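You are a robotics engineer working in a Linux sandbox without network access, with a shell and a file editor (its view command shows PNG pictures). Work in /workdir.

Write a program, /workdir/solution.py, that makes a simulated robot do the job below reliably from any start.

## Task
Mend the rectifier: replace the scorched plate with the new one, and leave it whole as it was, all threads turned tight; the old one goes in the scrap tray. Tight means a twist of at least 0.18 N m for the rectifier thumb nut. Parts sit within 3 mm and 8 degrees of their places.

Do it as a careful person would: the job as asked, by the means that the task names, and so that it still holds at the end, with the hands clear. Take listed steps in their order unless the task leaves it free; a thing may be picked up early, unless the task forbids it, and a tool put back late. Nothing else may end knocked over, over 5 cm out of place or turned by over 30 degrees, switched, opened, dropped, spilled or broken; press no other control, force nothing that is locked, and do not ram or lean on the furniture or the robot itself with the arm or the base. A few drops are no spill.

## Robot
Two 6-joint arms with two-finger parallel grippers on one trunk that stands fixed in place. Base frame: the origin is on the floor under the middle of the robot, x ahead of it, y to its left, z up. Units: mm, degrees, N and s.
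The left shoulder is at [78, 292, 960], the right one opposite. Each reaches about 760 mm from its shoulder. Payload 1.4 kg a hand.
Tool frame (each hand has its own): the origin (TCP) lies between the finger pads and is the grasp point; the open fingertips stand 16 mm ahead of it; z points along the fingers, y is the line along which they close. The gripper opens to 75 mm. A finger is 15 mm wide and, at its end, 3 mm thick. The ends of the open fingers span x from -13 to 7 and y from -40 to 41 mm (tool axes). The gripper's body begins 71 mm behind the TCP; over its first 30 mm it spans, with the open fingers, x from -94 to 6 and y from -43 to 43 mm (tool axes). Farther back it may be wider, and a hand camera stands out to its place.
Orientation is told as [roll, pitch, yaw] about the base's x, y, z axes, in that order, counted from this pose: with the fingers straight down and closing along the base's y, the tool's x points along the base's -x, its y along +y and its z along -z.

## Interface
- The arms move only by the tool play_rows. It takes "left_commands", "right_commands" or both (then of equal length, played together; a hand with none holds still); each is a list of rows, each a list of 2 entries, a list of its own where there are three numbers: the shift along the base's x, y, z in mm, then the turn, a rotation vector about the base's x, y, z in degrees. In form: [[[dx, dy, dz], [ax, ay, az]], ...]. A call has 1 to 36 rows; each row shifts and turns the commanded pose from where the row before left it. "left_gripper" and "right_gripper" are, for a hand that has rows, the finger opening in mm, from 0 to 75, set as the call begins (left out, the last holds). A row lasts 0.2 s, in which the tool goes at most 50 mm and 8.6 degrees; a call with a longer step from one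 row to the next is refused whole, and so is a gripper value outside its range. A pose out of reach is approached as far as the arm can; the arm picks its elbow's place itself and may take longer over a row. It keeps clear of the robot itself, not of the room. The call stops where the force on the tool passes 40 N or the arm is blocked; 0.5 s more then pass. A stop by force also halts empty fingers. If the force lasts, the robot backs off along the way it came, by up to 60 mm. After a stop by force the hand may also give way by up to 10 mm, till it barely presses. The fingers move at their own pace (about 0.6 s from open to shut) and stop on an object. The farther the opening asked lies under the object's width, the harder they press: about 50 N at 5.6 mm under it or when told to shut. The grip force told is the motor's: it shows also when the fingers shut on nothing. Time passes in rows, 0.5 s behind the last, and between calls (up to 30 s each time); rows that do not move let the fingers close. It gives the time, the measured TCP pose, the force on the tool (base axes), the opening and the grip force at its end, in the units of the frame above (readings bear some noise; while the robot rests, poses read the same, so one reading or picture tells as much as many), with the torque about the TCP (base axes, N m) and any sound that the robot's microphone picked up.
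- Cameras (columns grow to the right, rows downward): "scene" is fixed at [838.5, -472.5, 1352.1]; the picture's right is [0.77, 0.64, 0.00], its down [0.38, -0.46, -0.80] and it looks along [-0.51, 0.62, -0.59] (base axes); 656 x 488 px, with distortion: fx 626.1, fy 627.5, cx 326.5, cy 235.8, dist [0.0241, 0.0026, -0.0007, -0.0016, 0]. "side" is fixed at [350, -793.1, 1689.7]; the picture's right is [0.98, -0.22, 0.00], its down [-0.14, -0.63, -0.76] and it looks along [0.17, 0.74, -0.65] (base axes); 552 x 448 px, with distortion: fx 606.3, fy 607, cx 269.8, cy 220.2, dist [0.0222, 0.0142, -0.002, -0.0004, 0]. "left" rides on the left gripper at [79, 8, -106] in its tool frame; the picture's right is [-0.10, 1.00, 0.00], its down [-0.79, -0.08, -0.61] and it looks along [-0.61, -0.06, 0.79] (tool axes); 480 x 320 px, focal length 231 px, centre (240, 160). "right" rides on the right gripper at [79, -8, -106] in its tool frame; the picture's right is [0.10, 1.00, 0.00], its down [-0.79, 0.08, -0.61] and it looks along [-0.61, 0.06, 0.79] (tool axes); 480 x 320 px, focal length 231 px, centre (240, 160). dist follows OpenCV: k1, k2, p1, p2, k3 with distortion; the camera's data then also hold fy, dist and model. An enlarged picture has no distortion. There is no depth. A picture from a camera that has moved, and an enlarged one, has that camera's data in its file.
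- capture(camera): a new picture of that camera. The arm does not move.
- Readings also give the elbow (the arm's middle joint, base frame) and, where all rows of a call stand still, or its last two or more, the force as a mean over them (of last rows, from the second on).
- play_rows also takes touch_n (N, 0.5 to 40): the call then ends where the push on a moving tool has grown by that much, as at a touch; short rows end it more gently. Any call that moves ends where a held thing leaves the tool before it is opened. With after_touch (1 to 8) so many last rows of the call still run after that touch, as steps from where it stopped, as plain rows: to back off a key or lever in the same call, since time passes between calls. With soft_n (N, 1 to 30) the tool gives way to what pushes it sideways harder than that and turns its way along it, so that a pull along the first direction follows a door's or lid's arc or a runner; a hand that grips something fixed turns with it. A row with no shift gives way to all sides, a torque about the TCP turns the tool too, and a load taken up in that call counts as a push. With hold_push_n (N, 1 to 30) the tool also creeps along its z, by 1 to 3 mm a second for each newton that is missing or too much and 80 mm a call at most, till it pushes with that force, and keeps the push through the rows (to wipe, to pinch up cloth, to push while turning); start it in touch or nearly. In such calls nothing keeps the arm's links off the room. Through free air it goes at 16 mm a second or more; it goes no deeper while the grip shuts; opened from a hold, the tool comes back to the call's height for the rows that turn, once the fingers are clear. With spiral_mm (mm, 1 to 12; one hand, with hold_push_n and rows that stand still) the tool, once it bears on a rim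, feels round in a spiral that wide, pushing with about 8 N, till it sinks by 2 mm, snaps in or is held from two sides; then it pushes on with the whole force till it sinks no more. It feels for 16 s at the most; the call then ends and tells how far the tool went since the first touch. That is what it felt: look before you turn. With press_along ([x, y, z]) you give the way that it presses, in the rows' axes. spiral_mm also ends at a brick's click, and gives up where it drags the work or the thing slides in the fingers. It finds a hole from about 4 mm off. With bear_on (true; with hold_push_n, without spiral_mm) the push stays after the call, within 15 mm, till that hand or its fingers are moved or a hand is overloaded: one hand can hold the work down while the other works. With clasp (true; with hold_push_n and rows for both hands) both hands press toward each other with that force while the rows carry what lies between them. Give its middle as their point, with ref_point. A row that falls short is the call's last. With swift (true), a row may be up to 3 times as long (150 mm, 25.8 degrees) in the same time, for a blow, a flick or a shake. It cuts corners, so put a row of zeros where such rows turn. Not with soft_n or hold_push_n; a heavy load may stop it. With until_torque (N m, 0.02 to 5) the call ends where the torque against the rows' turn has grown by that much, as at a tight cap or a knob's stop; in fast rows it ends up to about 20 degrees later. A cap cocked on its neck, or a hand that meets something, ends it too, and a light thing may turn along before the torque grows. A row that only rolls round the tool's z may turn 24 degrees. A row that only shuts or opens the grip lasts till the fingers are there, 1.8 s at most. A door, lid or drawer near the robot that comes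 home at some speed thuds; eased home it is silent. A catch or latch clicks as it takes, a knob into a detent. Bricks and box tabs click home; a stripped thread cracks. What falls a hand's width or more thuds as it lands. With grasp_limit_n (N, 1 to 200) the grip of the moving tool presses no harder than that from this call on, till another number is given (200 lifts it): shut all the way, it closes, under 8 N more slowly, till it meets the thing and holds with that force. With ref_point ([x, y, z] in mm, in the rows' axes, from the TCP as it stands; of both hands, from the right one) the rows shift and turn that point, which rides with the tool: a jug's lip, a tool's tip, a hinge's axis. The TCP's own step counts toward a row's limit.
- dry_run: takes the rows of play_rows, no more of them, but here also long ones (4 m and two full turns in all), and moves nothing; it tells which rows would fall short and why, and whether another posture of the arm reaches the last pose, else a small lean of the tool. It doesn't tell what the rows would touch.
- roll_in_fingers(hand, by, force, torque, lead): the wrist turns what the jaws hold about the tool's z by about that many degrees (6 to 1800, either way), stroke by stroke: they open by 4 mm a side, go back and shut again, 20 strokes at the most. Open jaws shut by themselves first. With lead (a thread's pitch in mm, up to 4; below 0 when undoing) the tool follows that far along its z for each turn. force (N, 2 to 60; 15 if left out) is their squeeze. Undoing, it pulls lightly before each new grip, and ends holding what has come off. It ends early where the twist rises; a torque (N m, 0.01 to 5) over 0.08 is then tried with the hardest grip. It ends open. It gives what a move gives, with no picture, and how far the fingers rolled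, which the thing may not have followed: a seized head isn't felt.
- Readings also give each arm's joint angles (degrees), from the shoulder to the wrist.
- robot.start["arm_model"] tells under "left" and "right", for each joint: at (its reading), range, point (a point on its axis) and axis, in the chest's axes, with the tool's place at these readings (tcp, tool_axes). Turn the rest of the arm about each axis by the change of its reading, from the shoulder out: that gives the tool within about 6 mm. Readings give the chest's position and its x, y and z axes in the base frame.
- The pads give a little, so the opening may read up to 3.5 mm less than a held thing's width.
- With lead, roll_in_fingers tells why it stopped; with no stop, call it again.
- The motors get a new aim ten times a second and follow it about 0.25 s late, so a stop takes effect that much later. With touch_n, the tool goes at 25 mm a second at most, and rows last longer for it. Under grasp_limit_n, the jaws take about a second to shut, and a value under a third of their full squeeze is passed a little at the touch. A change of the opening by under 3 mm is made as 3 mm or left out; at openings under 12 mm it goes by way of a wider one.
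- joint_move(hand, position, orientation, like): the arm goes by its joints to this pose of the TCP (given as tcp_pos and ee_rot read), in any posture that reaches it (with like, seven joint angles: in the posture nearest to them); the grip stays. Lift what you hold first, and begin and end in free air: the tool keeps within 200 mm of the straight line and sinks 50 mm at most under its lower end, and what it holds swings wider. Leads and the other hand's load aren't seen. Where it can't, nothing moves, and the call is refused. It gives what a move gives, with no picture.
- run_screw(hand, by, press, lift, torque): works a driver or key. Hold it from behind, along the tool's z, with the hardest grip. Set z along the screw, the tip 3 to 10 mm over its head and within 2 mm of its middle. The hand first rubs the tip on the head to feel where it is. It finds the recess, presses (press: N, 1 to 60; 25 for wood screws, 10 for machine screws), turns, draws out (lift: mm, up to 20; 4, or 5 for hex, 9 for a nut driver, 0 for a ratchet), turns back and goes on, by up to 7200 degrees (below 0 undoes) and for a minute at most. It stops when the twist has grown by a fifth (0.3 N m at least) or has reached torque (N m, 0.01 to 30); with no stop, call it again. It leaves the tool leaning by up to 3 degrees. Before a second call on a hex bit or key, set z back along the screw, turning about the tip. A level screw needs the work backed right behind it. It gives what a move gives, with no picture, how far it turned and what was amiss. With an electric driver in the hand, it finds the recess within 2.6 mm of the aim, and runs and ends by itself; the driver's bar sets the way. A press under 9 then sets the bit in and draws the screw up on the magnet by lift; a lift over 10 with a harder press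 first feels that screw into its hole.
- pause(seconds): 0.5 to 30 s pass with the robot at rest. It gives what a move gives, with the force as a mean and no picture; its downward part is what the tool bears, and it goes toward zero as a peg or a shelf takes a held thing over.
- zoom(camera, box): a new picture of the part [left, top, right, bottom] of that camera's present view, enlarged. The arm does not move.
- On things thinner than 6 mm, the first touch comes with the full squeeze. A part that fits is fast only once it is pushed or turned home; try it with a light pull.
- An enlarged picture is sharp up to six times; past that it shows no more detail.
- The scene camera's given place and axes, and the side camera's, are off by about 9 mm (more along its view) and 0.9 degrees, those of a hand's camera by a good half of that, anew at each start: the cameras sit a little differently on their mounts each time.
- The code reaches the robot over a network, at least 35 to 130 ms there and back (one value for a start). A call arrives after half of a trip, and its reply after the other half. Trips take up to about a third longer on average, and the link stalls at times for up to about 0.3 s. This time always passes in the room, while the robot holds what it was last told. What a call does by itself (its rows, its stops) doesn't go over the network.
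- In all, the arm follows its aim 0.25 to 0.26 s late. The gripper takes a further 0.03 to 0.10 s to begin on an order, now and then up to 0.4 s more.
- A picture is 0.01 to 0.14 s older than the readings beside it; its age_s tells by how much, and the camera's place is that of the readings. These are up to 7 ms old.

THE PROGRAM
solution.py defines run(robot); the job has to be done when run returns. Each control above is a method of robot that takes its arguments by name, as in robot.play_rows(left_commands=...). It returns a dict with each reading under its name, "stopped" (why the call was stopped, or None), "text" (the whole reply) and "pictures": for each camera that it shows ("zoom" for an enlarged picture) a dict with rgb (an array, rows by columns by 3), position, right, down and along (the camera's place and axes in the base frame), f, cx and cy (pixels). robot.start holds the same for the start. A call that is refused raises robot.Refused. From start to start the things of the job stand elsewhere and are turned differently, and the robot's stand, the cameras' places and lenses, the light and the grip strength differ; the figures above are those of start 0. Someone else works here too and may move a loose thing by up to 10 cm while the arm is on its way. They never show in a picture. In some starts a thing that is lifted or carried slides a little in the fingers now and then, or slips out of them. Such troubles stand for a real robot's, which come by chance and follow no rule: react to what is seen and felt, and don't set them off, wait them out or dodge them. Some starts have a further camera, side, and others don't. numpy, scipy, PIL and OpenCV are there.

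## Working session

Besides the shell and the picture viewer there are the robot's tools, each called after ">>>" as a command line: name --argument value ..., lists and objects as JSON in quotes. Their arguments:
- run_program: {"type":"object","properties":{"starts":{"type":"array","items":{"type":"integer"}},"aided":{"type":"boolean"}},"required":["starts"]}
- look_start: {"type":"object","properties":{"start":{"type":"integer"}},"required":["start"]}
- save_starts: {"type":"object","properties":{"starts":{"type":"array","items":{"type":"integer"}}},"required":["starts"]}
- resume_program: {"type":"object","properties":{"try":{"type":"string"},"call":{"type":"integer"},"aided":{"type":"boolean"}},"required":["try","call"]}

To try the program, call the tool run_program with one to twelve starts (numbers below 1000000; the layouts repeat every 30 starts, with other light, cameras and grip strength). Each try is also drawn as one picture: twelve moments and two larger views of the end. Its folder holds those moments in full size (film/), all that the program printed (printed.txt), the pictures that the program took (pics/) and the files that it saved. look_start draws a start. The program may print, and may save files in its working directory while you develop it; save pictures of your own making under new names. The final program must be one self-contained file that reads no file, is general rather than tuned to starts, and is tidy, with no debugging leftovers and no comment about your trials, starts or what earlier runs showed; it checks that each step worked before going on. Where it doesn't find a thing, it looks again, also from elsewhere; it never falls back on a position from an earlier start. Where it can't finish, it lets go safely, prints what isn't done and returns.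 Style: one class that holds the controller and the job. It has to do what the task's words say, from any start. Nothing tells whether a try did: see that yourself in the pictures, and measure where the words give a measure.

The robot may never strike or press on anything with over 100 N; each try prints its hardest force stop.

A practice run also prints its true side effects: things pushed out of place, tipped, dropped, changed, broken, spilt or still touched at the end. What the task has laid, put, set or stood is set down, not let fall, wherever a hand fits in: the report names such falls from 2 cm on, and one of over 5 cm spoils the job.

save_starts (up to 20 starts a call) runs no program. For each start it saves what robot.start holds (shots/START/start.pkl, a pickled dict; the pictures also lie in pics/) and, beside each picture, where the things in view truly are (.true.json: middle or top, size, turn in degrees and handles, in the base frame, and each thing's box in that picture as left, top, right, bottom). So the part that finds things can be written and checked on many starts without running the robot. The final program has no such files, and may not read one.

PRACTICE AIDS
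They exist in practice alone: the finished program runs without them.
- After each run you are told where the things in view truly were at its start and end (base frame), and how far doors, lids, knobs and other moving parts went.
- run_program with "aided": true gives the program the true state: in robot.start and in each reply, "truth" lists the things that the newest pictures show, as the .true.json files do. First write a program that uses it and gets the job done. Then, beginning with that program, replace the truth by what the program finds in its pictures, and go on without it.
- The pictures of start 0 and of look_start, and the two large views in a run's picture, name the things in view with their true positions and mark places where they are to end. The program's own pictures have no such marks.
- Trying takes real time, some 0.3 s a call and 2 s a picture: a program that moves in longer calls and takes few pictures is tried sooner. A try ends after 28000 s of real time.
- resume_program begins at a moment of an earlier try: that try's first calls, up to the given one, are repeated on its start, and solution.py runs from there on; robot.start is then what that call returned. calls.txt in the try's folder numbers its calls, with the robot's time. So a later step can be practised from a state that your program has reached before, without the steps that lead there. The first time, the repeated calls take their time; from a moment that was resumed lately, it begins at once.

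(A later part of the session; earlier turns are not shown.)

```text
truly, at the start (base frame, mm): black lug middle [468.0, 58.0, 776.0], turned -45.0 degrees; rectifier plate middle [477.0, 67.0, 784.0], turned -45.0 degrees; rectifier plate middle [477.0, 67.0, 800.0], turned -45.0 degrees; new plate middle [368.0, 170.0, 760.0], turned -45.0 degrees; rectifier plate middle [477.0, 67.0, 832.0], turned -45.0 degrees; red lug middle [468.0, 58.0, 840.0], turned -45.0 degrees; stack insulator middle [477.0, 67.0, 848.0], turned -45.0 degrees; pressure ring middle [477.0, 67.0, 856.0], turned -45.0 degrees; rectifier thumb nut middle [477.0, 67.0, 867.0], turned -45.0 degrees; scorched plate middle [477.0, 67.0, 816.0], turned -45.0 degrees; scrap top [578.0, -48.0, 744.0], turned -8.0 degrees; plate rest middle [368.0, 170.0, 751.0], turned -45.0 degrees; vacuum tube middle [442.0, 279.0, 787.0], turned -45.0 degrees; vacuum tube middle [406.0, 315.0, 785.0], turned -45.0 degrees; vacuum tube middle [477.0, 244.0, 789.0], turned -45.0 degrees; vacuum tube middle [513.0, 209.0, 785.0], turned -45.0 degrees
truly, at the end (base frame, mm): black lug middle [443.0, 79.0, 776.0], turned -28.0 degrees; rectifier plate middle [449.0, 91.0, 784.0], turned -28.0 degrees; rectifier plate middle [449.0, 91.0, 799.0], turned -28.0 degrees; new plate middle [449.0, 91.0, 815.0], turned -28.0 degrees; rectifier plate middle [449.0, 92.0, 831.0], turned -25.0 degrees; red lug middle [443.0, 80.0, 839.0], turned -25.0 degrees; stack insulator middle [449.0, 92.0, 847.0], turned 24.0 degrees; pressure ring middle [449.0, 92.0, 855.0], turned -71.0 degrees; rectifier thumb nut middle [449.0, 91.0, 866.0], turned 9.0 degrees; scorched plate middle [564.0, -41.0, 748.0], turned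 -25.0 degrees; scrap top [578.0, -48.0, 744.0], turned -8.0 degrees; plate rest middle [366.0, 169.0, 751.0], turned -45.0 degrees; rectifier block middle [449.0, 91.0, 809.0], turned -33.0 degrees; vacuum tube middle [477.0, 244.0, 789.0], turned -45.0 degrees; vacuum tube middle [442.0, 279.0, 787.0], turned -45.0 degrees; vacuum tube middle [406.0, 315.0, 785.0], turned -45.0 degrees
truly, parts that move: winder spindle turns from 0 (shut) to 360 (open) degrees: 0 at the start, 0 to 0 on the way, 0 at the end; counter reset key slides from 0 (shut) to 2 (open) mm: -0 at the start, -0 to -0 on the way, -0 at the end; test key slides from 0 (shut) to 2 (open) mm: -0 at the start, -0 to -0 on the way, -0 at the end
 bench thumb nut 100 False S[ 200.3 -277.2    0. ]y0 -> S[ 202.5 -290.3    8.7]y0 q=0.38
1909 4048.0     bench thumb nut 100 False S[  40.3 -277.3    0. ]y0 -> S[  22.7 -216.5    8.3]y0 q=0.16
1911 4052.8     bench thumb nut 100 False S[69.7 42.   0. ]y0 -> S[ 67.8 131.7  14.2]y0 q=0.41
1912 4052.8     bench thumb nut 100 False S[-90.3  41.8   0. ]y0 -> S[-12.5 119.1  16.7]y0 q=0.45
1913 4052.8     bench thumb nut 100 False S[  69.8 -118.     0. ]y0 -> S[ 22.5 -34.6  22.7]y0 q=0.28
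1914 4052.8     bench thumb nut 100 False S[ -90.2 -118.2    0. ]y0 -> S[  0.4 -28.7  23.8]y0 q=0.36
1915 4052.8     bench thumb nut 100 False S[  70. -278.    0.]y0 -> S[  85.6 -282.4   23. ]y0 q=0.32
1916 4052.8     bench thumb nut 100 False S[ -90.  -278.2    0. ]y0 -> S[ -76.4 -190.8    7.7]y0 q=0.18
1916 4052.8   XX find thumb nut RuntimeError('the thumb nut was not found') tip S[-129.1 -129.2  159.7]y1 gap 47.5 F [-0.8, 0.2, -0.2] T -0.03
1916 4052.8 XX recover  RuntimeError('the thumb nut was not found') tip S[-129.1 -129.2  159.7]y1 gap 47.5 F [-0.8, 0.2, -0.2] T -0.03
Trouble: the thumb nut was not found
1916 4052.8 let_go 
1916 4052.8 withdraw 
Not done: put together, withdraw
1917 4058.1 END
====================================================================================================================================================================================================================================================================================================================================================================================================================================================================================================================================================================================================================================================================================================================================================================================================================================================================================================================================================================================================================================================================================================================================================================================================================================================================================================================================================

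start 74: the program ran to its end; ended at 1566 s after 697 calls; force stops 0; side effects: none; picture: runs/027_start74/film.png
truly, at the start (base frame, mm): black lug middle [432.0, 93.0, 776.0], turned -45.0 degrees; rectifier plate middle [442.0, 103.0, 784.0], turned -45.0 degrees; plate spacer middle [442.0, 103.0, 792.0], turned -45.0 degrees; rectifier plate middle [442.0, 103.0, 800.0], turned -45.0 degrees; plate spacer middle [442.0, 103.0, 808.0], turned -45.0 degrees; new plate middle [332.0, 205.0, 760.0], turned -45.0 degrees; plate spacer middle [442.0, 103.0, 824.0], turned -45.0 degrees; rectifier plate middle [442.0, 103.0, 832.0], turned -45.0 degrees; red lug middle [432.0, 93.0, 840.0], turned -45.0 degrees; stack insulator middle [442.0, 103.0, 848.0], turned -45.0 degrees; pressure ring middle [442.0, 103.0, 856.0], turned -45.0 degrees; rectifier thumb nut middle [442.0, 103.0, 867.0], turned -45.0 degrees; scorched plate middle [442.0, 103.0, 816.0], turned -45.0 degrees; scrap top [510.0, -83.0, 744.0], turned -17.0 degrees; vacuum tube middle [407.0, 315.0, 787.0], turned -45.0 degrees; vacuum tube middle [442.0, 279.0, 789.0], turned -45.0 degrees
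truly, at the end (base frame, mm): black lug middle [432.0, 95.0, 776.0], turned -48.0 degrees; rectifier plate middle [442.0, 104.0, 784.0], turned -48.0 degrees; plate spacer middle [442.0, 104.0, 792.0], turned -48.0 degrees; rectifier plate middle [442.0, 104.0, 800.0], turned -48.0 degrees; plate spacer middle [442.0, 104.0, 808.0], turned -48.0 degrees; new plate middle [442.0, 104.0, 816.0], turned -48.0 degrees; plate spacer middle [442.0, 104.0, 824.0], turned -40.0 degrees; rectifier plate middle [443.0, 104.0, 832.0], turned -43.0 degrees; red lug middle [433.0, 96.0, 840.0], turned -48.0 degrees; stack insulator middle [443.0, 105.0, 848.0], turned -55.0 degrees; pressure ring middle [443.0, 104.0, 856.0], turned -42.0 degrees; rectifier thumb nut middle [442.0, 104.0, 867.0], turned -37.0 degrees; scorched plate middle [511.0, -81.0, 748.0], turned -41.0 degrees; scrap top [510.0, -83.0, 744.0], turned -17.0 degrees; plate rest middle [331.0, 205.0, 751.0], turned -45.0 degrees; vacuum tube middle [442.0, 279.0, 789.0], turned -45.0 degrees
7   1.3 124.7]y-28 gap 24.8 F [-1.0, 0.7, 5.0] T 0.18
 685 1542.9       twist 0.19 aim -36.0 is -33.9 tip S[ -3.9   2.  124.7]y-34 gap 24.8 F [0.7, 0.2, 4.2] T 0.19
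 686 1544.7       twist 0.28 aim -42.0 is -39.6 tip S[ -3.8   2.8 124.6]y-40 gap 24.8 F [-1.8, -0.7, 4.9] T 0.27
 687 1546.4       twist 0.35 aim -48.0 is -45.6 tip S[ -3.7   3.  124.7]y-46 gap 24.8 F [-1.2, 0.4, 4.2] T 0.34
 688 1547.8     < tighten  -> False 
 689 1551.4     tighten 120.2 36.3 -93.7 [..]
 691 1554.0       twist 0.38 aim 76.0 is 78.4 tip S[ -2.2  -1.9 124.8]y78 gap 24.1 F [-0.9, -0.4, 3.5] T 0.38
 692 1555.4     < tighten  -> True 
 693 1556.4     < release 44 -> None tip S[ -1.2  -2.1 125.6]y79 gap 44.2 F [0.4, -0.3, 0.0] T 0.0
 693 1556.4   inspect 
 695 1561.2     stack [436.2  95.2 738.2] d [ 0.6  1.7 -0.1] fix [-0.3 -0.8 -0.6] yaw -45.7 (-1, 0, 1) q=0.90
 695 1561.2     < see_on_stud view thumb nut -> S[  0.    0.  120.3]y0 
 696 1561.2     insp plate 40 -2.6 q=0.79
 696 1561.2     insp plate 56 -0.0 q=0.86
 696 1561.2     insp new plate 72 0.2 q=0.86
 696 1561.2     insp plate 88 4.9 q=0.89
 696 1561.2     insp red lug 96 1.0 q=0.91
 696 1561.2 withdraw 
The rectifier is mended.
 697 1566.2 END
====================================================================================================================================================================================================================================================================================================================================================================================================================================================================================================================================================================================================================================================================================================================================================================================================================================================================================================================================================================================================================================================================================================================================================================================================================================================================================================================================================

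start 77: the program ran to its end; ended at 444 s after 314 calls; force stops 0; side effects: sr nut on the floor; picture: runs/027_start77/film.png
truly, at the start (base frame, mm): black lug middle [397.0, 58.0, 776.0], turned -45.0 degrees; rectifier plate middle [407.0, 67.0, 784.0], turned -45.0 degrees; rectifier plate middle [407.0, 67.0, 800.0], turned -45.0 degrees; new plate middle [297.0, 170.0, 760.0], turned -45.0 degrees; rectifier plate middle [407.0, 67.0, 832.0], turned -45.0 degrees; red lug middle [397.0, 58.0, 840.0], turned -45.0 degrees; stack insulator middle [407.0, 67.0, 848.0], turned -45.0 degrees; pressure ring middle [407.0, 67.0, 856.0], turned -45.0 degrees; rectifier thumb nut middle [407.0, 67.0, 867.0], turned -45.0 degrees; scorched plate middle [407.0, 67.0, 816.0], turned -45.0 degrees; scrap top [468.0, -73.0, 744.0], turned -65.0 degrees; vacuum tube middle [406.0, 244.0, 789.0], turned -45.0 degrees; plate rest middle [297.0, 170.0, 751.0], turned -45.0 degrees; vacuum tube middle [371.0, 279.0, 787.0], turned -45.0 degrees; vacuum tube middle [336.0, 315.0, 785.0], turned -45.0 degrees; vacuum tube middle [442.0, 209.0, 785.0], turned -45.0 degrees
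truly, at the end (base frame, mm): black lug middle [397.0, 58.0, 776.0], turned -45.0 degrees; rectifier plate middle [407.0, 67.0, 784.0], turned -45.0 degrees; rectifier plate middle [407.0, 67.0, 799.0], turned -45.0 degrees; new plate middle [297.0, 170.0, 760.0], turned -45.0 degrees; rectifier plate middle [407.0, 67.0, 831.0], turned -45.0 degrees; red lug middle [397.0, 58.0, 839.0], turned -45.0 degrees; stack insulator middle [407.0, 67.0, 847.0], turned -45.0 degrees; pressure ring middle [407.0, 67.0, 855.0], turned -45.0 degrees; rectifier thumb nut middle [242.0, 144.0, 13.0], turned -66.0 degrees; scorched plate middle [407.0, 67.0, 815.0], turned -45.0 degrees; scrap top [468.0, -73.0, 744.0], turned -65.0 degrees; plate rest middle [297.0, 170.0, 751.0], turned -45.0 degrees; vacuum tube middle [406.0, 244.0, 789.0], turned -45.0 degrees; vacuum tube middle [371.0, 279.0, 787.0], turned -45.0 degrees; vacuum tube middle [442.0, 209.0, 785.0], turned -45.0 degrees; rectifier block middle [407.0, 67.0, 809.0], turned -45.0 degrees
truly, parts that move: winder spindle turns from 0 (shut) to 360 (open) degrees: 0 at the start, 0 to 0 on the way, 0 at the end; counter reset key slides from 0 (shut) to 2 (open) mm: -0 at the start, -0 to -0 on the way, -0 at the end; test key slides from 0 (shut) to 2 (open) mm: -0 at the start, -0 to -0 on the way, -0 at the end
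t the thumb nut') tip S[ 10.7 121.1 106.8]y25 gap 47.9 F [-0.3, -0.1, -0.1] T -0.02
 313  439.1 XX take_apart  RuntimeError('the hand cannot get at the thumb nut') tip S[ 10.7 121.1 106.8]y25 gap 47.9 F [-0.3, -0.1, -0.1] T -0.02
Trouble: the hand cannot get at the thumb nut
 313  439.1 recover 
 313  439.1   let_go 
 313  439.1 take_apart 
 313  439.1   bring thumb nut park
 313  439.1     pick_up thumb nut
 313  439.1       XX way_to_grip thumb nut RuntimeError('the hand cannot get at the thumb nut') tip S[ 10.7 121.1 106.8]y25 gap 47.9 F [-0.3, -0.1, -0.1] T -0.02
 313  439.1     XX pick_up thumb nut RuntimeError('the hand cannot get at the thumb nut') tip S[ 10.7 121.1 106.8]y25 gap 47.9 F [-0.3, -0.1, -0.1] T -0.02
 313  439.1   XX bring thumb nut park RuntimeError('the hand cannot get at the thumb nut') tip S[ 10.7 121.1 106.8]y25 gap 47.9 F [-0.3, -0.1, -0.1] T -0.02
 313  439.1 XX take_apart  RuntimeError('the hand cannot get at the thumb nut') tip S[ 10.7 121.1 106.8]y25 gap 47.9 F [-0.3, -0.1, -0.1] T -0.02
Trouble: the hand cannot get at the thumb nut
 313  439.1 let_go 
 313  439.1 withdraw 
Not done: take apart, scrap old plate, put together, withdraw
 314  443.9 END
=================================================================================================================================================================================================================================================================================================================================================================================================================================================================================================================================================================================================================================================================================================================================================================================================================================================================================================================================================================================================================================================================================================================================================================================================================================================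===================================================================================================

start 80: the program ran to its end; ended at 908 s after 402 calls; force stops 0; side effects: none; picture: runs/027_start80/film.png
truly, at the start (base frame, mm): black lug middle [468.0, 199.0, 776.0], turned -45.0 degrees; rectifier plate middle [477.0, 209.0, 784.0], turned -45.0 degrees; rectifier plate middle [477.0, 209.0, 800.0], turned -45.0 degrees; new plate middle [368.0, 311.0, 760.0], turned -45.0 degrees; rectifier plate middle [477.0, 209.0, 832.0], turned -45.0 degrees; red lug middle [468.0, 199.0, 840.0], turned -45.0 degrees; stack insulator middle [477.0, 209.0, 848.0], turned -45.0 degrees; pressure ring middle [477.0, 209.0, 856.0], turned -45.0 degrees; rectifier thumb nut middle [477.0, 209.0, 867.0], turned -45.0 degrees; scorched plate middle [477.0, 209.0, 816.0], turned -45.0 degrees; scrap top [589.0, 76.0, 744.0], turned -47.0 degrees; plate rest middle [368.0, 311.0, 751.0], turned -45.0 degrees; vacuum tube middle [442.0, 421.0, 787.0], turned -45.0 degrees; vacuum tube middle [477.0, 386.0, 789.0], turned -45.0 degrees; rectifier block middle [477.0, 209.0, 809.0], turned -45.0 degrees; vacuum tube middle [406.0, 456.0, 785.0], turned -45.0 degrees
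truly, at the end (base frame, mm): black lug middle [467.0, 200.0, 776.0], turned -47.0 degrees; rectifier plate middle [477.0, 209.0, 784.0], turned -47.0 degrees; rectifier plate middle [477.0, 209.0, 800.0], turned -47.0 degrees; new plate middle [477.0, 209.0, 816.0], turned -47.0 degrees; rectifier plate middle [477.0, 209.0, 832.0], turned -47.0 degrees; red lug middle [468.0, 200.0, 840.0], turned -48.0 degrees; stack insulator middle [478.0, 209.0, 848.0], turned -41.0 degrees; pressure ring middle [478.0, 208.0, 856.0], turned -41.0 degrees; rectifier thumb nut middle [477.0, 209.0, 867.0], turned -116.0 degrees; scorched plate middle [590.0, 77.0, 748.0], turned -23.0 degrees; scrap top [589.0, 76.0, 744.0], turned -47.0 degrees; plate rest middle [368.0, 311.0, 751.0], turned -45.0 degrees; rectifier block middle [477.0, 209.0, 809.0], turned -47.0 degrees; vacuum tube middle [477.0, 386.0, 789.0], turned -45.0 degrees; vacuum tube middle [513.0, 350.0, 785.0], turned -45.0 degrees; vacuum tube middle [442.0, 421.0, 787.0], turned -45.0 degrees
truly, parts that move: winder spindle turns from 0 (shut) to 360 (open) degrees: 0 at the start, 0 to 0 on the way, 0 at the end; counter reset key slides from 0 (shut) to 2 (open) mm: -0 at the start, -0 to -0 on the way, -0 at the end; winder crank turns from 0 (shut) to 360 (open) degrees: 0 at the start, 0 to 0 on the way, 0 at the end
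.3, 0.0, 0.4] T 0.17
 392  890.3       twist 0.25 aim -7.6 is -4.6 tip S[ -5.3   0.5 126.6]y-5 gap 24.1 F [-1.5, -0.2, 5.8] T 0.24
 393  892.1       twist 0.24 aim -13.6 is -10.3 tip S[ -5.    1.2 126.6]y-10 gap 24.1 F [-0.2, -0.1, 6.3] T 0.24
 394  894.0       twist 0.31 aim -19.6 is -16.0 tip S[ -4.6   1.2 126.5]y-16 gap 24.1 F [-3.3, 0.4, 3.8] T 0.3
 395  895.6       twist 0.36 aim -25.6 is -21.5 tip S[ -4.2   1.5 126.6]y-21 gap 24.1 F [-2.1, 0.2, 3.7] T 0.35
 396  897.2       twist 0.46 aim -31.6 is -27.3 tip S[ -4.1   2.  126.5]y-27 gap 24.1 F [-1.3, 0.0, 4.5] T 0.45
 397  898.7     < tighten  -> True 
 398  899.7     < release 44 -> None tip S[ -3.8   2.4 127. ]y-27 gap 44.2 F [1.2, -0.1, 0.8] T -0.02
 398  899.7   inspect 
 400  902.6     stack [488.7 200.8 736.7] d [ 0.2 -0.1  0.1] fix [-0.1  0.  -0.6] yaw -46.1 (-1, 0, 1) q=0.91
 400  902.6     < see_on_stud view thumb nut -> S[  0.    0.  120.5]y0 
 401  902.6     insp plate 40 -1.6 q=0.87
 401  902.6     insp plate 56 -0.1 q=0.85
 401  902.6     insp new plate 72 0.3 q=0.86
 401  902.6     insp plate 88 -0.2 q=0.91
 401  902.6     insp red lug 96 0.9 q=0.85
 401  902.6 withdraw 
The rectifier is mended.
 402  908.1 END
=================================================================================================================================================================================================================================================================================================================================================================================================================================================================================================================================================================================================================================================================================================================================================================================================================================================================================================================================================================================================================================================================================================================================================================================================================================================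===================================================================================================

start 81: the program ran to its end; ended at 1266 s after 581 calls; force stops 0; side effects: none; picture: runs/027_start81/film.png
truly, at the start (base frame, mm): black lug middle [503.0, 22.0, 776.0], turned -45.0 degrees; rectifier plate middle [513.0, 32.0, 784.0], turned -45.0 degrees; plate spacer middle [513.0, 32.0, 792.0], turned -45.0 degrees; rectifier plate middle [513.0, 32.0, 800.0], turned -45.0 degrees; plate spacer middle [513.0, 32.0, 808.0], turned -45.0 degrees; new plate middle [403.0, 135.0, 760.0], turned -45.0 degrees; plate spacer middle [513.0, 32.0, 824.0], turned -45.0 degrees; rectifier plate middle [513.0, 32.0, 832.0], turned -45.0 degrees; red lug middle [503.0, 22.0, 840.0], turned -45.0 degrees; stack insulator middle [513.0, 32.0, 848.0], turned -45.0 degrees; pressure ring middle [513.0, 32.0, 856.0], turned -45.0 degrees; rectifier thumb nut middle [513.0, 32.0, 867.0], turned -45.0 degrees; scorched plate middle [513.0, 32.0, 816.0], turned -45.0 degrees; scrap top [559.0, -121.0, 744.0], turned -39.0 degrees; plate rest middle [403.0, 135.0, 751.0], turned -45.0 degrees; vacuum tube middle [442.0, 279.0, 785.0], turned -45.0 degrees
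truly, at the end (base frame, mm): black lug middle [504.0, 23.0, 776.0], turned -45.0 degrees; rectifier plate middle [513.0, 33.0, 784.0], turned -45.0 degrees; rectifier plate middle [513.0, 33.0, 800.0], turned -45.0 degrees; new plate middle [513.0, 33.0, 816.0], turned -45.0 degrees; rectifier plate middle [513.0, 32.0, 832.0], turned -48.0 degrees; red lug middle [505.0, 22.0, 840.0], turned -41.0 degrees; stack insulator middle [514.0, 33.0, 848.0], turned -36.0 degrees; pressure ring middle [513.0, 33.0, 856.0], turned -35.0 degrees; rectifier thumb nut middle [513.0, 32.0, 867.0], turned -40.0 degrees; scorched plate middle [553.0, -101.0, 748.0], turned -41.0 degrees; scrap top [559.0, -121.0, 744.0], turned -39.0 degrees; plate rest middle [402.0, 136.0, 751.0], turned -45.0 degrees; vacuum tube middle [513.0, 209.0, 789.0], turned -45.0 degrees; vacuum tube middle [477.0, 244.0, 787.0], turned -45.0 degrees; rectifier block middle [513.0, 32.0, 809.0], turned -45.0 degrees; vacuum tube middle [548.0, 173.0, 785.0], turned -45.0 degrees
truly, parts that move: winder spindle turns from 0 (shut) to 360 (open) degrees: 0 at the start, 0 to 0 on the way, 0 at the end
 569 1245.4     tighten 120 9.7 -70.3 [..]
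 571 1248.7       twist 0.07 aim 34.5 is 35.6 tip S[ -2.1  -2.  124.3]y36 gap 24.6 F [2.2, -0.7, 2.3] T 0.07
 572 1250.9       twist 0.18 aim 14.5 is 16.3 tip S[ -2.5  -1.2 124.2]y16 gap 24.6 F [0.8, -0.1, 0.5] T 0.18
 573 1252.8       twist 0.27 aim 8.5 is 10.8 tip S[ -2.5  -0.5 123.7]y11 gap 24.6 F [3.4, -1.8, 7.1] T 0.27
 574 1254.6       twist 0.34 aim 2.5 is 5.0 tip S[ -2.6  -0.5 123.5]y5 gap 24.6 F [-1.4, 0.8, 2.8] T 0.34
 575 1256.3       twist 0.44 aim -3.5 is -0.4 tip S[ -2.6  -0.2 123.5]y-0 gap 24.6 F [-3.4, 0.6, 2.4] T 0.44
 576 1257.7     < tighten  -> True 
 577 1258.7     < release 44 -> None tip S[ -2.6  -0.6 124.2]y-1 gap 43.5 F [-0.3, 0.0, 0.4] T -0.02
 577 1258.7   inspect 
 579 1260.8     stack [517.1  32.5 737.5] d [0.1 0.2 0. ] fix [-0.1 -0.1 -0.9] yaw -44.8 (-1, 0, 1) q=0.92
 579 1260.8     < see_on_stud view thumb nut -> S[  0.    0.  120.4]y0 
 580 1260.8     insp plate 40 0.2 q=0.88
 580 1260.8     insp plate 56 -0.0 q=0.88
 580 1260.8     insp new plate 72 0.0 q=0.85
 580 1260.8     insp plate 88 -2.5 q=0.91
 580 1260.8     insp red lug 96 6.2 q=0.78
 580 1260.8 withdraw 
The rectifier is mended.
 581 1266.0 END
============================================================================================================================================================================================================================================================================================================================================================================================================================================================================================================================================================================================================================================================================================================================================================================================================================================================================================================================================================================================================================================================================================================================================================================================================================================================================================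========================================================
```

```bash
cd /workdir; for r in 43 61 64 66 67 68 69 70 74 77 80 81; do echo "== $r"; grep -E "Trouble|!!" runs/027_start$r/printed.txt | cut -c1-200 | head -24; done
```

```text
== 43
== 61
== 64
Trouble: the red lug has turned on the stud
Trouble: the red lug does not sit right
Trouble: the red lug does not sit right
== 66
== 67
 367  818.3     !! play_rows stopped in row 7 (left hand): the torque grew by the amount asked; the commanded pose is now the measured one []
Trouble: the plate has turned on the stud
 638 1410.6     !! play_rows stopped in row 7 (left hand): the torque grew by the amount asked; the commanded pose is now the measured one []
== 68
== 69
Trouble: the fingers missed the red lug
Trouble: the red lug does not sit right
Trouble: the fingers missed the red lug
 340  725.0     !! play_rows stopped in row 7 (left hand): the torque grew by the amount asked; the commanded pose is now the measured one []
== 70
Trouble: the red lug has turned on the stud
Trouble: the new plate has turned on the stud
Trouble: the part is not in the fingers
Trouble: the plate has turned on the stud
1333 3071.1     !! play_rows stopped in row 14 (left hand): the torque grew by the amount asked; the commanded pose is now the measured one []
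Trouble: the plate has turned on the stud
1518 3508.9       !! play_rows stopped in row 19 (left hand): the force on the tool passed its limit at 40 N (the readings are from after the stop); the commanded pose is now the measured one []
Trouble: stopped in row 19 (left hand): the force on the tool passed its limit at 40 N (the readings are from after the stop); the commanded pose is now the measured one
1597 3657.5       !! play_rows stopped in row 9 (left hand): the held thing left the tool; the commanded pose is now the measured one []
Trouble: stopped in row 9 (left hand): the held thing left the tool; the commanded pose is now the measured one
Trouble: the hand does not come to rest at its place
Trouble: the hand does not come to rest at its place
Trouble: the thumb nut does not show on the stud
Trouble: the thumb nut was not found
Trouble: the thumb nut was not found
== 74
 326  692.4     !! play_rows stopped in row 14 (left hand): the torque grew by the amount asked; the commanded pose is now the measured one []
Trouble: the red lug has turned on the stud
== 77
 126  274.4       !! play_rows stopped in row 15 (left hand): the held thing left the tool; the commanded pose is now the measured one ['heard: thud']
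Trouble: stopped in row 15 (left hand): the held thing left the tool; the commanded pose is now the measured one
 127  275.6     !! play_rows None ['heard: thud']
Trouble: the thumb nut was not found
Trouble: the hand cannot get at the thumb nut
Trouble: the hand cannot get at the thumb nut
Trouble: the hand cannot get at the thumb nut
Trouble: the hand cannot get at the thumb nut
== 80
 322  732.2     !! play_rows stopped in row 7 (left hand): the torque grew by the amount asked; the commanded pose is now the measured one []
== 81
Trouble: the arm fell short
Trouble: the red lug does not sit right
Trouble: the fingers missed the red lug
```

```bash
cd /workdir && cp -r src tmp/src_v3 && wc -l src/* && cat src/a_geometry.py src/b_vision.py
```

```text
  164 src/a_geometry.py
  186 src/b_vision.py
  244 src/c_arm.py
  240 src/d_see.py
  410 src/e_job.py
 1244 total
"""Replace the scorched plate of a rectifier stack, with the left arm and its hand camera."""
from contextlib import suppress
from itertools import product
from types import SimpleNamespace

import cv2
import numpy as np
from scipy.ndimage import maximum_filter1d
from scipy.spatial.transform import Rotation

JOINTS = [0, 1, 3, 4, 5, 6]
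FRICTION = np.array([0.35, 1.2, 0.8, 0.7, 0.8, 0.7])
RUN_UP = np.array([0.4, -0.7, 1.2, -0.7, 0.9, 0.8])
LEAN = 20.0
DOWN = np.diag([-1.0, 1.0, -1.0])
MOUNT, OFFSET, SAG, TOOL, STUD = slice(0, 6), slice(6, 12), slice(12, 18), slice(18, 21), slice(21, 24)
BLUE, RED = (-1, 0, 1), (1, -1, 0)
SIDES = np.array([[1., 0, 0], [0, 1, 0], [-1, 0, 0], [0, -1, 0]])
BENCH = 740.0
BLOCK, BLOCK_TOP = (50, 40), 24.0
STUD_TIP = 137.0
HOVER = 155.0
THREAD = 6.0
NUT_ROOM = (2.5, 2.5, 2.2)
PRESS = 12.0
TWIST = 0.37


def rot(v):
    return cv2.Rodrigues(np.array(v, float))[0]


def rotvec(R):
    return Rotation.from_matrix(R).as_rotvec()


def frame(R=None, p=(0, 0, 0)):
    T = np.eye(4)
    T[:3, 3] = p
    if R is not None:
        T[:3, :3] = R
    return T


def inv(T):
    return frame(T[:3, :3].T, -T[:3, :3].T @ T[:3, 3])


def apply(T, points):
    return np.asarray(points, float) @ T[:3, :3].T + T[:3, 3]


def nudge(x):
    return frame(rot(x[3:]), x[:3])


def twist(T):
    return np.r_[T[:3, 3], rotvec(T[:3, :3])]


def shift(x=0.0, y=0.0, z=0.0):
    return frame(p=(x, y, z))


def level(p, yaw):
    return frame(rot([0, 0, np.radians(yaw)]), p)


def turn(angle):
    return level((0, 0, 0), angle)


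def pitch(angle):
    return frame(rot([0, np.radians(angle), 0]))


def roll(angle):
    return frame(rot([np.radians(angle), 0, 0]))


def spins(period, droop=0.0):
    """Turns in small steps through one period of a thing's symmetry."""
    return [turn(angle) @ roll(droop) for angle in np.arange(0, period or 1, 7.5)]


def heading(T):
    return np.degrees(np.arctan2(T[1, 0] - T[0, 1], T[0, 0] + T[1, 1]))


def wrap(angle, period=360.0):
    return (angle + period / 2) % period - period / 2


def apart(A, B):
    return np.hypot(*(A - B)[:2, 3])


def between(A, B, t):
    R = rot(t * rotvec(B[:3, :3] @ A[:3, :3].T)) @ A[:3, :3]
    return frame(R, A[:3, 3] + t * (B[:3, 3] - A[:3, 3]))


def eased(n):
    """n fractions that rise to 1, gently at both ends."""
    speed = np.minimum(np.minimum(np.arange(1, n + 1), np.arange(n, 0, -1)), 3.0)
    return np.cumsum(speed) / speed.sum()


def read_tool(reply):
    R = Rotation.from_euler('xyz', reply['left_ee_rot'], degrees=True).as_matrix()
    return frame(R @ DOWN, reply['left_tcp_pos'])


def told_pose(picture):
    axes = np.array([picture['right'], picture['down'], picture['along']]).T
    return frame(Rotation.from_matrix(axes).as_matrix(), picture['position'])


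def leg(A, B, pace=30.0):
    """Poses from A to B, at most pace mm and 6 degrees apart."""
    d = twist(inv(A) @ B)
    n = 2 + int(max(np.linalg.norm(d[:3]) / pace, np.degrees(np.linalg.norm(d[3:])) / 6))
    return [between(A, B, t) for t in eased(n)]


# The frame between the fingertips, level when the hand leans forward by LEAN, and points on the hand in it.
TIP = frame((rot([0, -np.radians(LEAN), 0]) @ DOWN).T, (5.7, 0, 15))
FINGER = apply(inv(TIP), [(x, 0, z) for z in range(16, -71, -6) for x in (6, 0.75 * z - 19, 0.375 * z - 6.5)])
BODY = apply(inv(TIP), [
    *product(range(-94, 7, 14), range(-42, 43, 14), [-71]), *product(range(-94, 7, 14), (-58, 58), [-101]),
    *[(x, y, z) for y in (-17, -4, 8, 20, 33)
      for x, z in ((18, -100), (32, -100), (47, -109), (62, -118), (79, -106), (96, -93), (110, -111))]])


def make_view(picture, pose):
    return SimpleNamespace(rgb=picture['rgb'].astype(np.float32), f=picture['f'], pose=pose,
                           centre=np.array([picture['cx'], picture['cy']]) - 0.5)


def project(view, points):
    return view.centre + view.f * points[..., :2] / np.maximum(points[..., 2:], 1.0)


def in_picture(view, uv, margin=2):
    size = np.array(view.rgb.shape[1::-1])
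    return np.all((uv > margin) & (uv < size - 1 - margin), axis=-1)


def sample(image, uv):
    return cv2.remap(image, uv.astype(np.float32), None, cv2.INTER_LINEAR, borderMode=cv2.BORDER_REPLICATE)


def hidden(points, eye, solids):
    out = np.zeros(len(points), bool)
    ray = eye - points
    for (x, y), half, low, high in solids:
        for z in np.linspace(low, high, 2 + int((high - low) / 1.5)):
            t = (z - points[:, 2]) / ray[:, 2]
            d = points[:, :2] + t[:, None] * ray[:, :2] - (x, y)
            inside = np.hypot(*d.T) < half if np.isscalar(half) else np.all(abs(d) < half, axis=1)
            out |= inside & (t > 2e-3)
    return out


def circle(radius, z, eye=None):
    """Edge points as rows of place, outward normal and weight; with an eye, only those facing it."""
    angles = np.linspace(0, 2 * np.pi, int(5 * radius) + 12, endpoint=False)
    n = np.c_[np.cos(angles), np.sin(angles), 0 * angles]
    rows = np.c_[radius * n + [0, 0, z], n, np.ones(len(n))]
    return rows if eye is None else rows[n @ eye > radius + 0.15 * np.hypot(*eye[:2])]


def line(middle, normal, half, weight=1.0):
    along = np.cross([0, 0, 1], normal)
    return np.array([np.r_[middle + u * along, normal, weight] for u in np.linspace(-half, half, 45)[::1 + 2 * (half < 9)]])


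def outline(thing, eye):
    """The edges that a thing shows to an eye, both in the thing's own frame."""
    if thing.shape == 'tray':
        return np.vstack([line(n * 53 + [0, 0, 4], n, 42) if eye @ n > 58 else line(n * 55 + [0, 0, 22], n, 44)
                          for n in SIDES])
    if thing.shape == 'plate':
        edges = [line(n * 25 + [0, 0, 3], n, 22, 0.1) if eye @ n > 25 else line(n * 25 + [0, 0, 5], n, 22) for n in SIDES]
        edges += [line(n * 20 + [0, 0, 5], -n, 17) for n in SIDES] if thing.tint else [circle(10.6, 8), circle(5.2, 8)]
        return np.vstack(edges)
    edges = [circle(thing.radius - thing.bevel, thing.height), circle(thing.hole, thing.height),
             circle(thing.radius, max(0.4, thing.height - 9.7), eye)]
    if thing.shape == 'lug':
        for n in SIDES[::2]:
            edges += [line(n * 4.7 + [0, -31, 7.7], n, 5), line(n * 3.4 + [0, -17.5, 5.4], n, 5)]
    return np.vstack(edges)


def visible(thing, X, solids):
    eye = inv(X)[:3, 3]
    edges = outline(thing, eye)
    return edges[~hidden(edges[:, :3], eye, solids)]


def contrast(rgb, tint):
    image = rgb @ np.float32(tint) if tint else 100 * np.log(rgb + 12)
    return np.atleast_3d(cv2.GaussianBlur(image, (0, 0), 0.8))


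def top_view(view, X, z, half, step):
    """The level plane at height z of the frame X, as if seen from straight above."""
    grid = step * np.arange(-int(half / step), int(half / step) + 1)
    x, y = np.meshgrid(grid, grid)
    uv = project(view, apply(inv(view.pose) @ X, np.stack([x, y, 0 * x + z], -1)))
    return sample(view.rgb, uv), in_picture(view, uv), np.stack([x, y], -1)


def search(view, thing, X, half, turns=(np.eye(4),), solids=(), avoid=()):
    """The best match of the thing's edges within half mm of the pose X: its score and its pose."""
    eye = apply(inv(X), view.pose[:3, 3])
    step = max(thing.span / 45, np.linalg.norm(eye) / view.f)
    rim = int(1.5 * thing.span / step) + 3
    rgb, seen, grid = top_view(view, X, thing.height, half + (rim + 1.5) * step, step)
    image = contrast(rgb, thing.tint)
    slope = np.gradient(image, axis=1) + 1j * np.gradient(image, axis=0)
    power = 1 if thing.tint else 2
    field = (slope ** power).sum(2) / ((abs(slope) ** power).sum(2) + (3.0 if thing.tint else 1.5) ** power) * seen
    field = np.float32(np.dstack([field.real, field.imag]))
    grid = grid[rim:-rim, rim:-rim]
    free = np.ones(grid.shape[:2], bool)
    for point, radius in avoid:
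        free &= np.linalg.norm(grid - apply(inv(X), point)[:2], axis=-1) > radius
    best = (-1.0, X)
    outlines = [visible(thing, inv(view.pose) @ X @ spin, solids) for spin in turns]
    for spin, edges in zip(turns, outlines):
        points, normals = apply(spin, edges[:, :3]), apply(spin, edges[:, 3:6]) @ [1, 1j, 0]
        flat = eye + (points - eye) * ((thing.height - eye[2]) / (points[:, 2:] - eye[2]))
        column, row = np.clip(np.round(flat[:, :2] / step).astype(int) + rim, 0, 2 * rim).T
        pattern = np.zeros((2 * rim + 1,) * 2, complex)
        np.add.at(pattern, (row, column), (-normals) ** power / max(map(len, outlines)))
        scores = free * cv2.matchTemplate(field, np.float32(np.dstack([pattern.real, pattern.imag])), cv2.TM_CCORR)
        if scores.max() > best[0]:
            best = (scores.max(), X @ shift(*grid.reshape(-1, 2)[scores.argmax()]) @ spin)
    return best


def fit(view, thing, X, spread, solids=()):
    """Refine the pose X on the edges nearby: the share of edges met, the pose and its information matrix."""
    image = contrast(view.rgb, thing.tint)
    bias, noise = (0.3, 0.8) if thing.tint else (0.0, 1.5)
    X = X0 = inv(view.pose) @ X
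    H = belief = np.diag(1 / np.array(spread, float) ** 2)
    for reach in (8, 6, 4, 3, 2.5, 2.5):
        edges = visible(thing, X, solids)
        points, normals, weight = edges[:, :3], edges[:, 3:6], edges[:, 6]
        uv = project(view, apply(X, points))
        tangent = project(view, apply(X, points + 0.1 * np.cross([0, 0, 1], normals))) - uv
        n = np.c_[-tangent[:, 1], tangent[:, 0]] / (np.linalg.norm(tangent, axis=1)[:, None] + 1e-9)
        steps = np.arange(-reach - 1.5, reach + 1.6, 0.5)
        profile = np.atleast_3d(sample(image, uv[:, None] + steps[:, None] * n[:, None]))
        slope = profile[:, :-4] - profile[:, 4:]
        slope = slope[..., 0] if thing.tint else np.linalg.norm(slope, axis=2)
        k, i = slope[:, 1:-1].argmax(1) + 1, np.arange(len(points))
        a, b, c = slope[i, k - 1], slope[i, k], slope[i, k + 1]
        good = (b > (11 if thing.tint else 4.5)) & (b >= a) & (b >= c) & in_picture(view, uv, 4)
        found = uv + (steps[k + 2] + 0.25 * (a - c) / np.minimum(a - 2 * b + c, -1e-6) + bias)[:, None] * n
        for _ in range(4):
            C = apply(X, points)
            r = np.sum((found - project(view, C)) * n, axis=1)
            g = np.c_[n, -np.sum(n * C[:, :2], axis=1) / C[:, 2]] * (view.f / C[:, 2:]) @ X[:3, :3]
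            J = np.hstack([g, np.cross(points, g)])
            w = weight * good / (1 + (4 * r / reach / noise) ** 2) ** 2 / noise ** 2
            H = J.T @ (w[:, None] * J) + belief
            X = X @ nudge(np.linalg.solve(H, J.T @ (w * r) - belief @ twist(inv(X0) @ X)))
    met = good & (abs(r) < max(1.2, 0.35 * view.f / X[2, 3]))
    return weight[met].sum() / weight.sum(), view.pose @ X, H


def locate(view, thing, X, half, spread, lifts=(0,), turns=None, solids=(), avoid=()):
    """Search round X, also along the line of sight, and refine the best match: its quality, pose and information."""
    turns = turns or spins(thing.period)
    ray = view.pose[:3, 3] - X[:3, 3]
    matches = [search(view, thing, shift(*ray * lift / ray[2]) @ X, half, turns, solids, avoid) for lift in lifts]
    position, height, tilt, yaw = (*spread, 0.1)[:4]
    spread = (position, position, height, tilt, tilt, yaw if thing.period else 1e-3)
    share, X, H = fit(view, thing, max(matches, key=lambda match: match[0])[1], spread, solids)
    return (share + search(view, thing, X, 0, solids=solids)[0]) / 2, X, H


def bare_bench(view, X):
    """Points on a grid round X, and whether they show smooth bench top."""
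    rgb, seen, grid = top_view(view, X, 0, 280, 2.0)
    image = contrast(rgb, None)
    smooth = cv2.erode(np.uint8((np.hypot(*np.gradient(image, axis=(0, 1))).max(2) < 4) & seen), np.ones((5, 5)))
    count, labels = cv2.connectedComponents(smooth)
    areas = np.bincount(labels[(smooth > 0) & (np.linalg.norm(grid, axis=-1) < 170)], minlength=count)
    colours = np.array([np.median(image[labels == k], axis=0) for k in range(count)])
    alike = (abs(colours - colours[areas.argmax()]).max(1) < 20) & (areas > 200)
    return grid, alike[labels]


def finger_apex(view, guess, px):
    grey = cv2.GaussianBlur(view.rgb.mean(2), (0, 0), 0.7)
    u, v = np.meshgrid(np.arange(-14, 14, 0.07), np.arange(-14, 10, 0.07))
    uv = guess + px * np.stack([u, v], -1)
    patch = sample(grey, uv)
    dark = patch < (np.percentile(patch, 1) + np.median(patch[:len(patch) // 3])) / 2
    _, labels, stats, _ = cv2.connectedComponentsWithStats(dark.astype(np.uint8))
    if len(stats) < 2:
        return guess
    finger = uv[labels == 1 + stats[1:, cv2.CC_STAT_AREA].argmax()]
    top = finger[:, 1].min()
    return np.array([finger[finger[:, 1] < top + 1.5 * px, 0].mean(), top])


def make_thing(name, shape, radius, foot=0.0, height=8.0, hole=5.2, grip=2.0, tint=None, bevel=0.4):
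    """A thing's sizes and state; foot is the height of its seat above the bench, grip that of the fingertips on it."""
    width, span = (49, 30) if shape == 'lug' else (2 * radius, radius)
    middle = shift(y=radius - width / 2)
    return SimpleNamespace(name=name, shape=shape, radius=radius, foot=foot, height=height, hole=hole, tint=tint,
                           bevel=bevel, width=width, span=span, middle=middle, half=np.array([radius, width / 2]),
                           opening=min(width + 22, 75), grip=middle @ shift(-4, 0, grip),
                           period={'ring': 0, 'lug': 360}.get(shape, 90), approach=30 * (shape == 'ring'),
                           droop=7 * (shape == 'lug'), place=None, last=None, moved=False)


def make_stack():
    plates = [make_thing('plate', 'plate', 25, foot, grip=1.8, tint=BLUE) for foot in (40, 56, 72, 88)]
    spacers = [make_thing('spacer', 'ring', 8, foot, hole=5.8, grip=2.8) for foot in (48, 64, 80)]
    return sorted(plates + spacers, key=lambda part: part.foot) + [
        make_thing('red lug', 'lug', 11, 96), make_thing('insulator', 'ring', 12, 104, bevel=0.1),
        make_thing('pressure ring', 'ring', 14, 112), make_thing('thumb nut', 'ring', 12.7, 120, 14, 3.65, 5.0)]


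def covering(stack, thing):
    """What may hide the edges of a part on the stud: the stud, the parts above it and a plate's own hub."""
    solids = [((0, 0), 4.3, 8, STUD_TIP - thing.foot)] + [((0, 0), 11.5, 4, 7.5)] * (thing.shape == 'plate')
    for part in stack:
        low = part.foot - thing.foot
        if low > 0:
            solids.append(((0, 0), 11.5 if part.shape == 'plate' else part.radius + 0.5, low, low + part.height))
        if low > 0 and part.shape == 'plate':
            solids.append(((0, 0), (26, 26), low + 2.5, low + 5.5))
        if low > 0 and part.shape == 'lug':
            solids += [((0, -20), (4, 12), low + 2, low + 6), ((0, -32), (6, 7), low, low + 8)]
    return solids


def colour_share(view, X, points, tint, least):
    """The share of these points of the frame X that show the tint."""
    rgb = sample(view.rgb, project(view, apply(inv(view.pose) @ X, [points])))[0]
    return np.mean(rgb @ tint > least * (rgb.mean(1) + 10))
```

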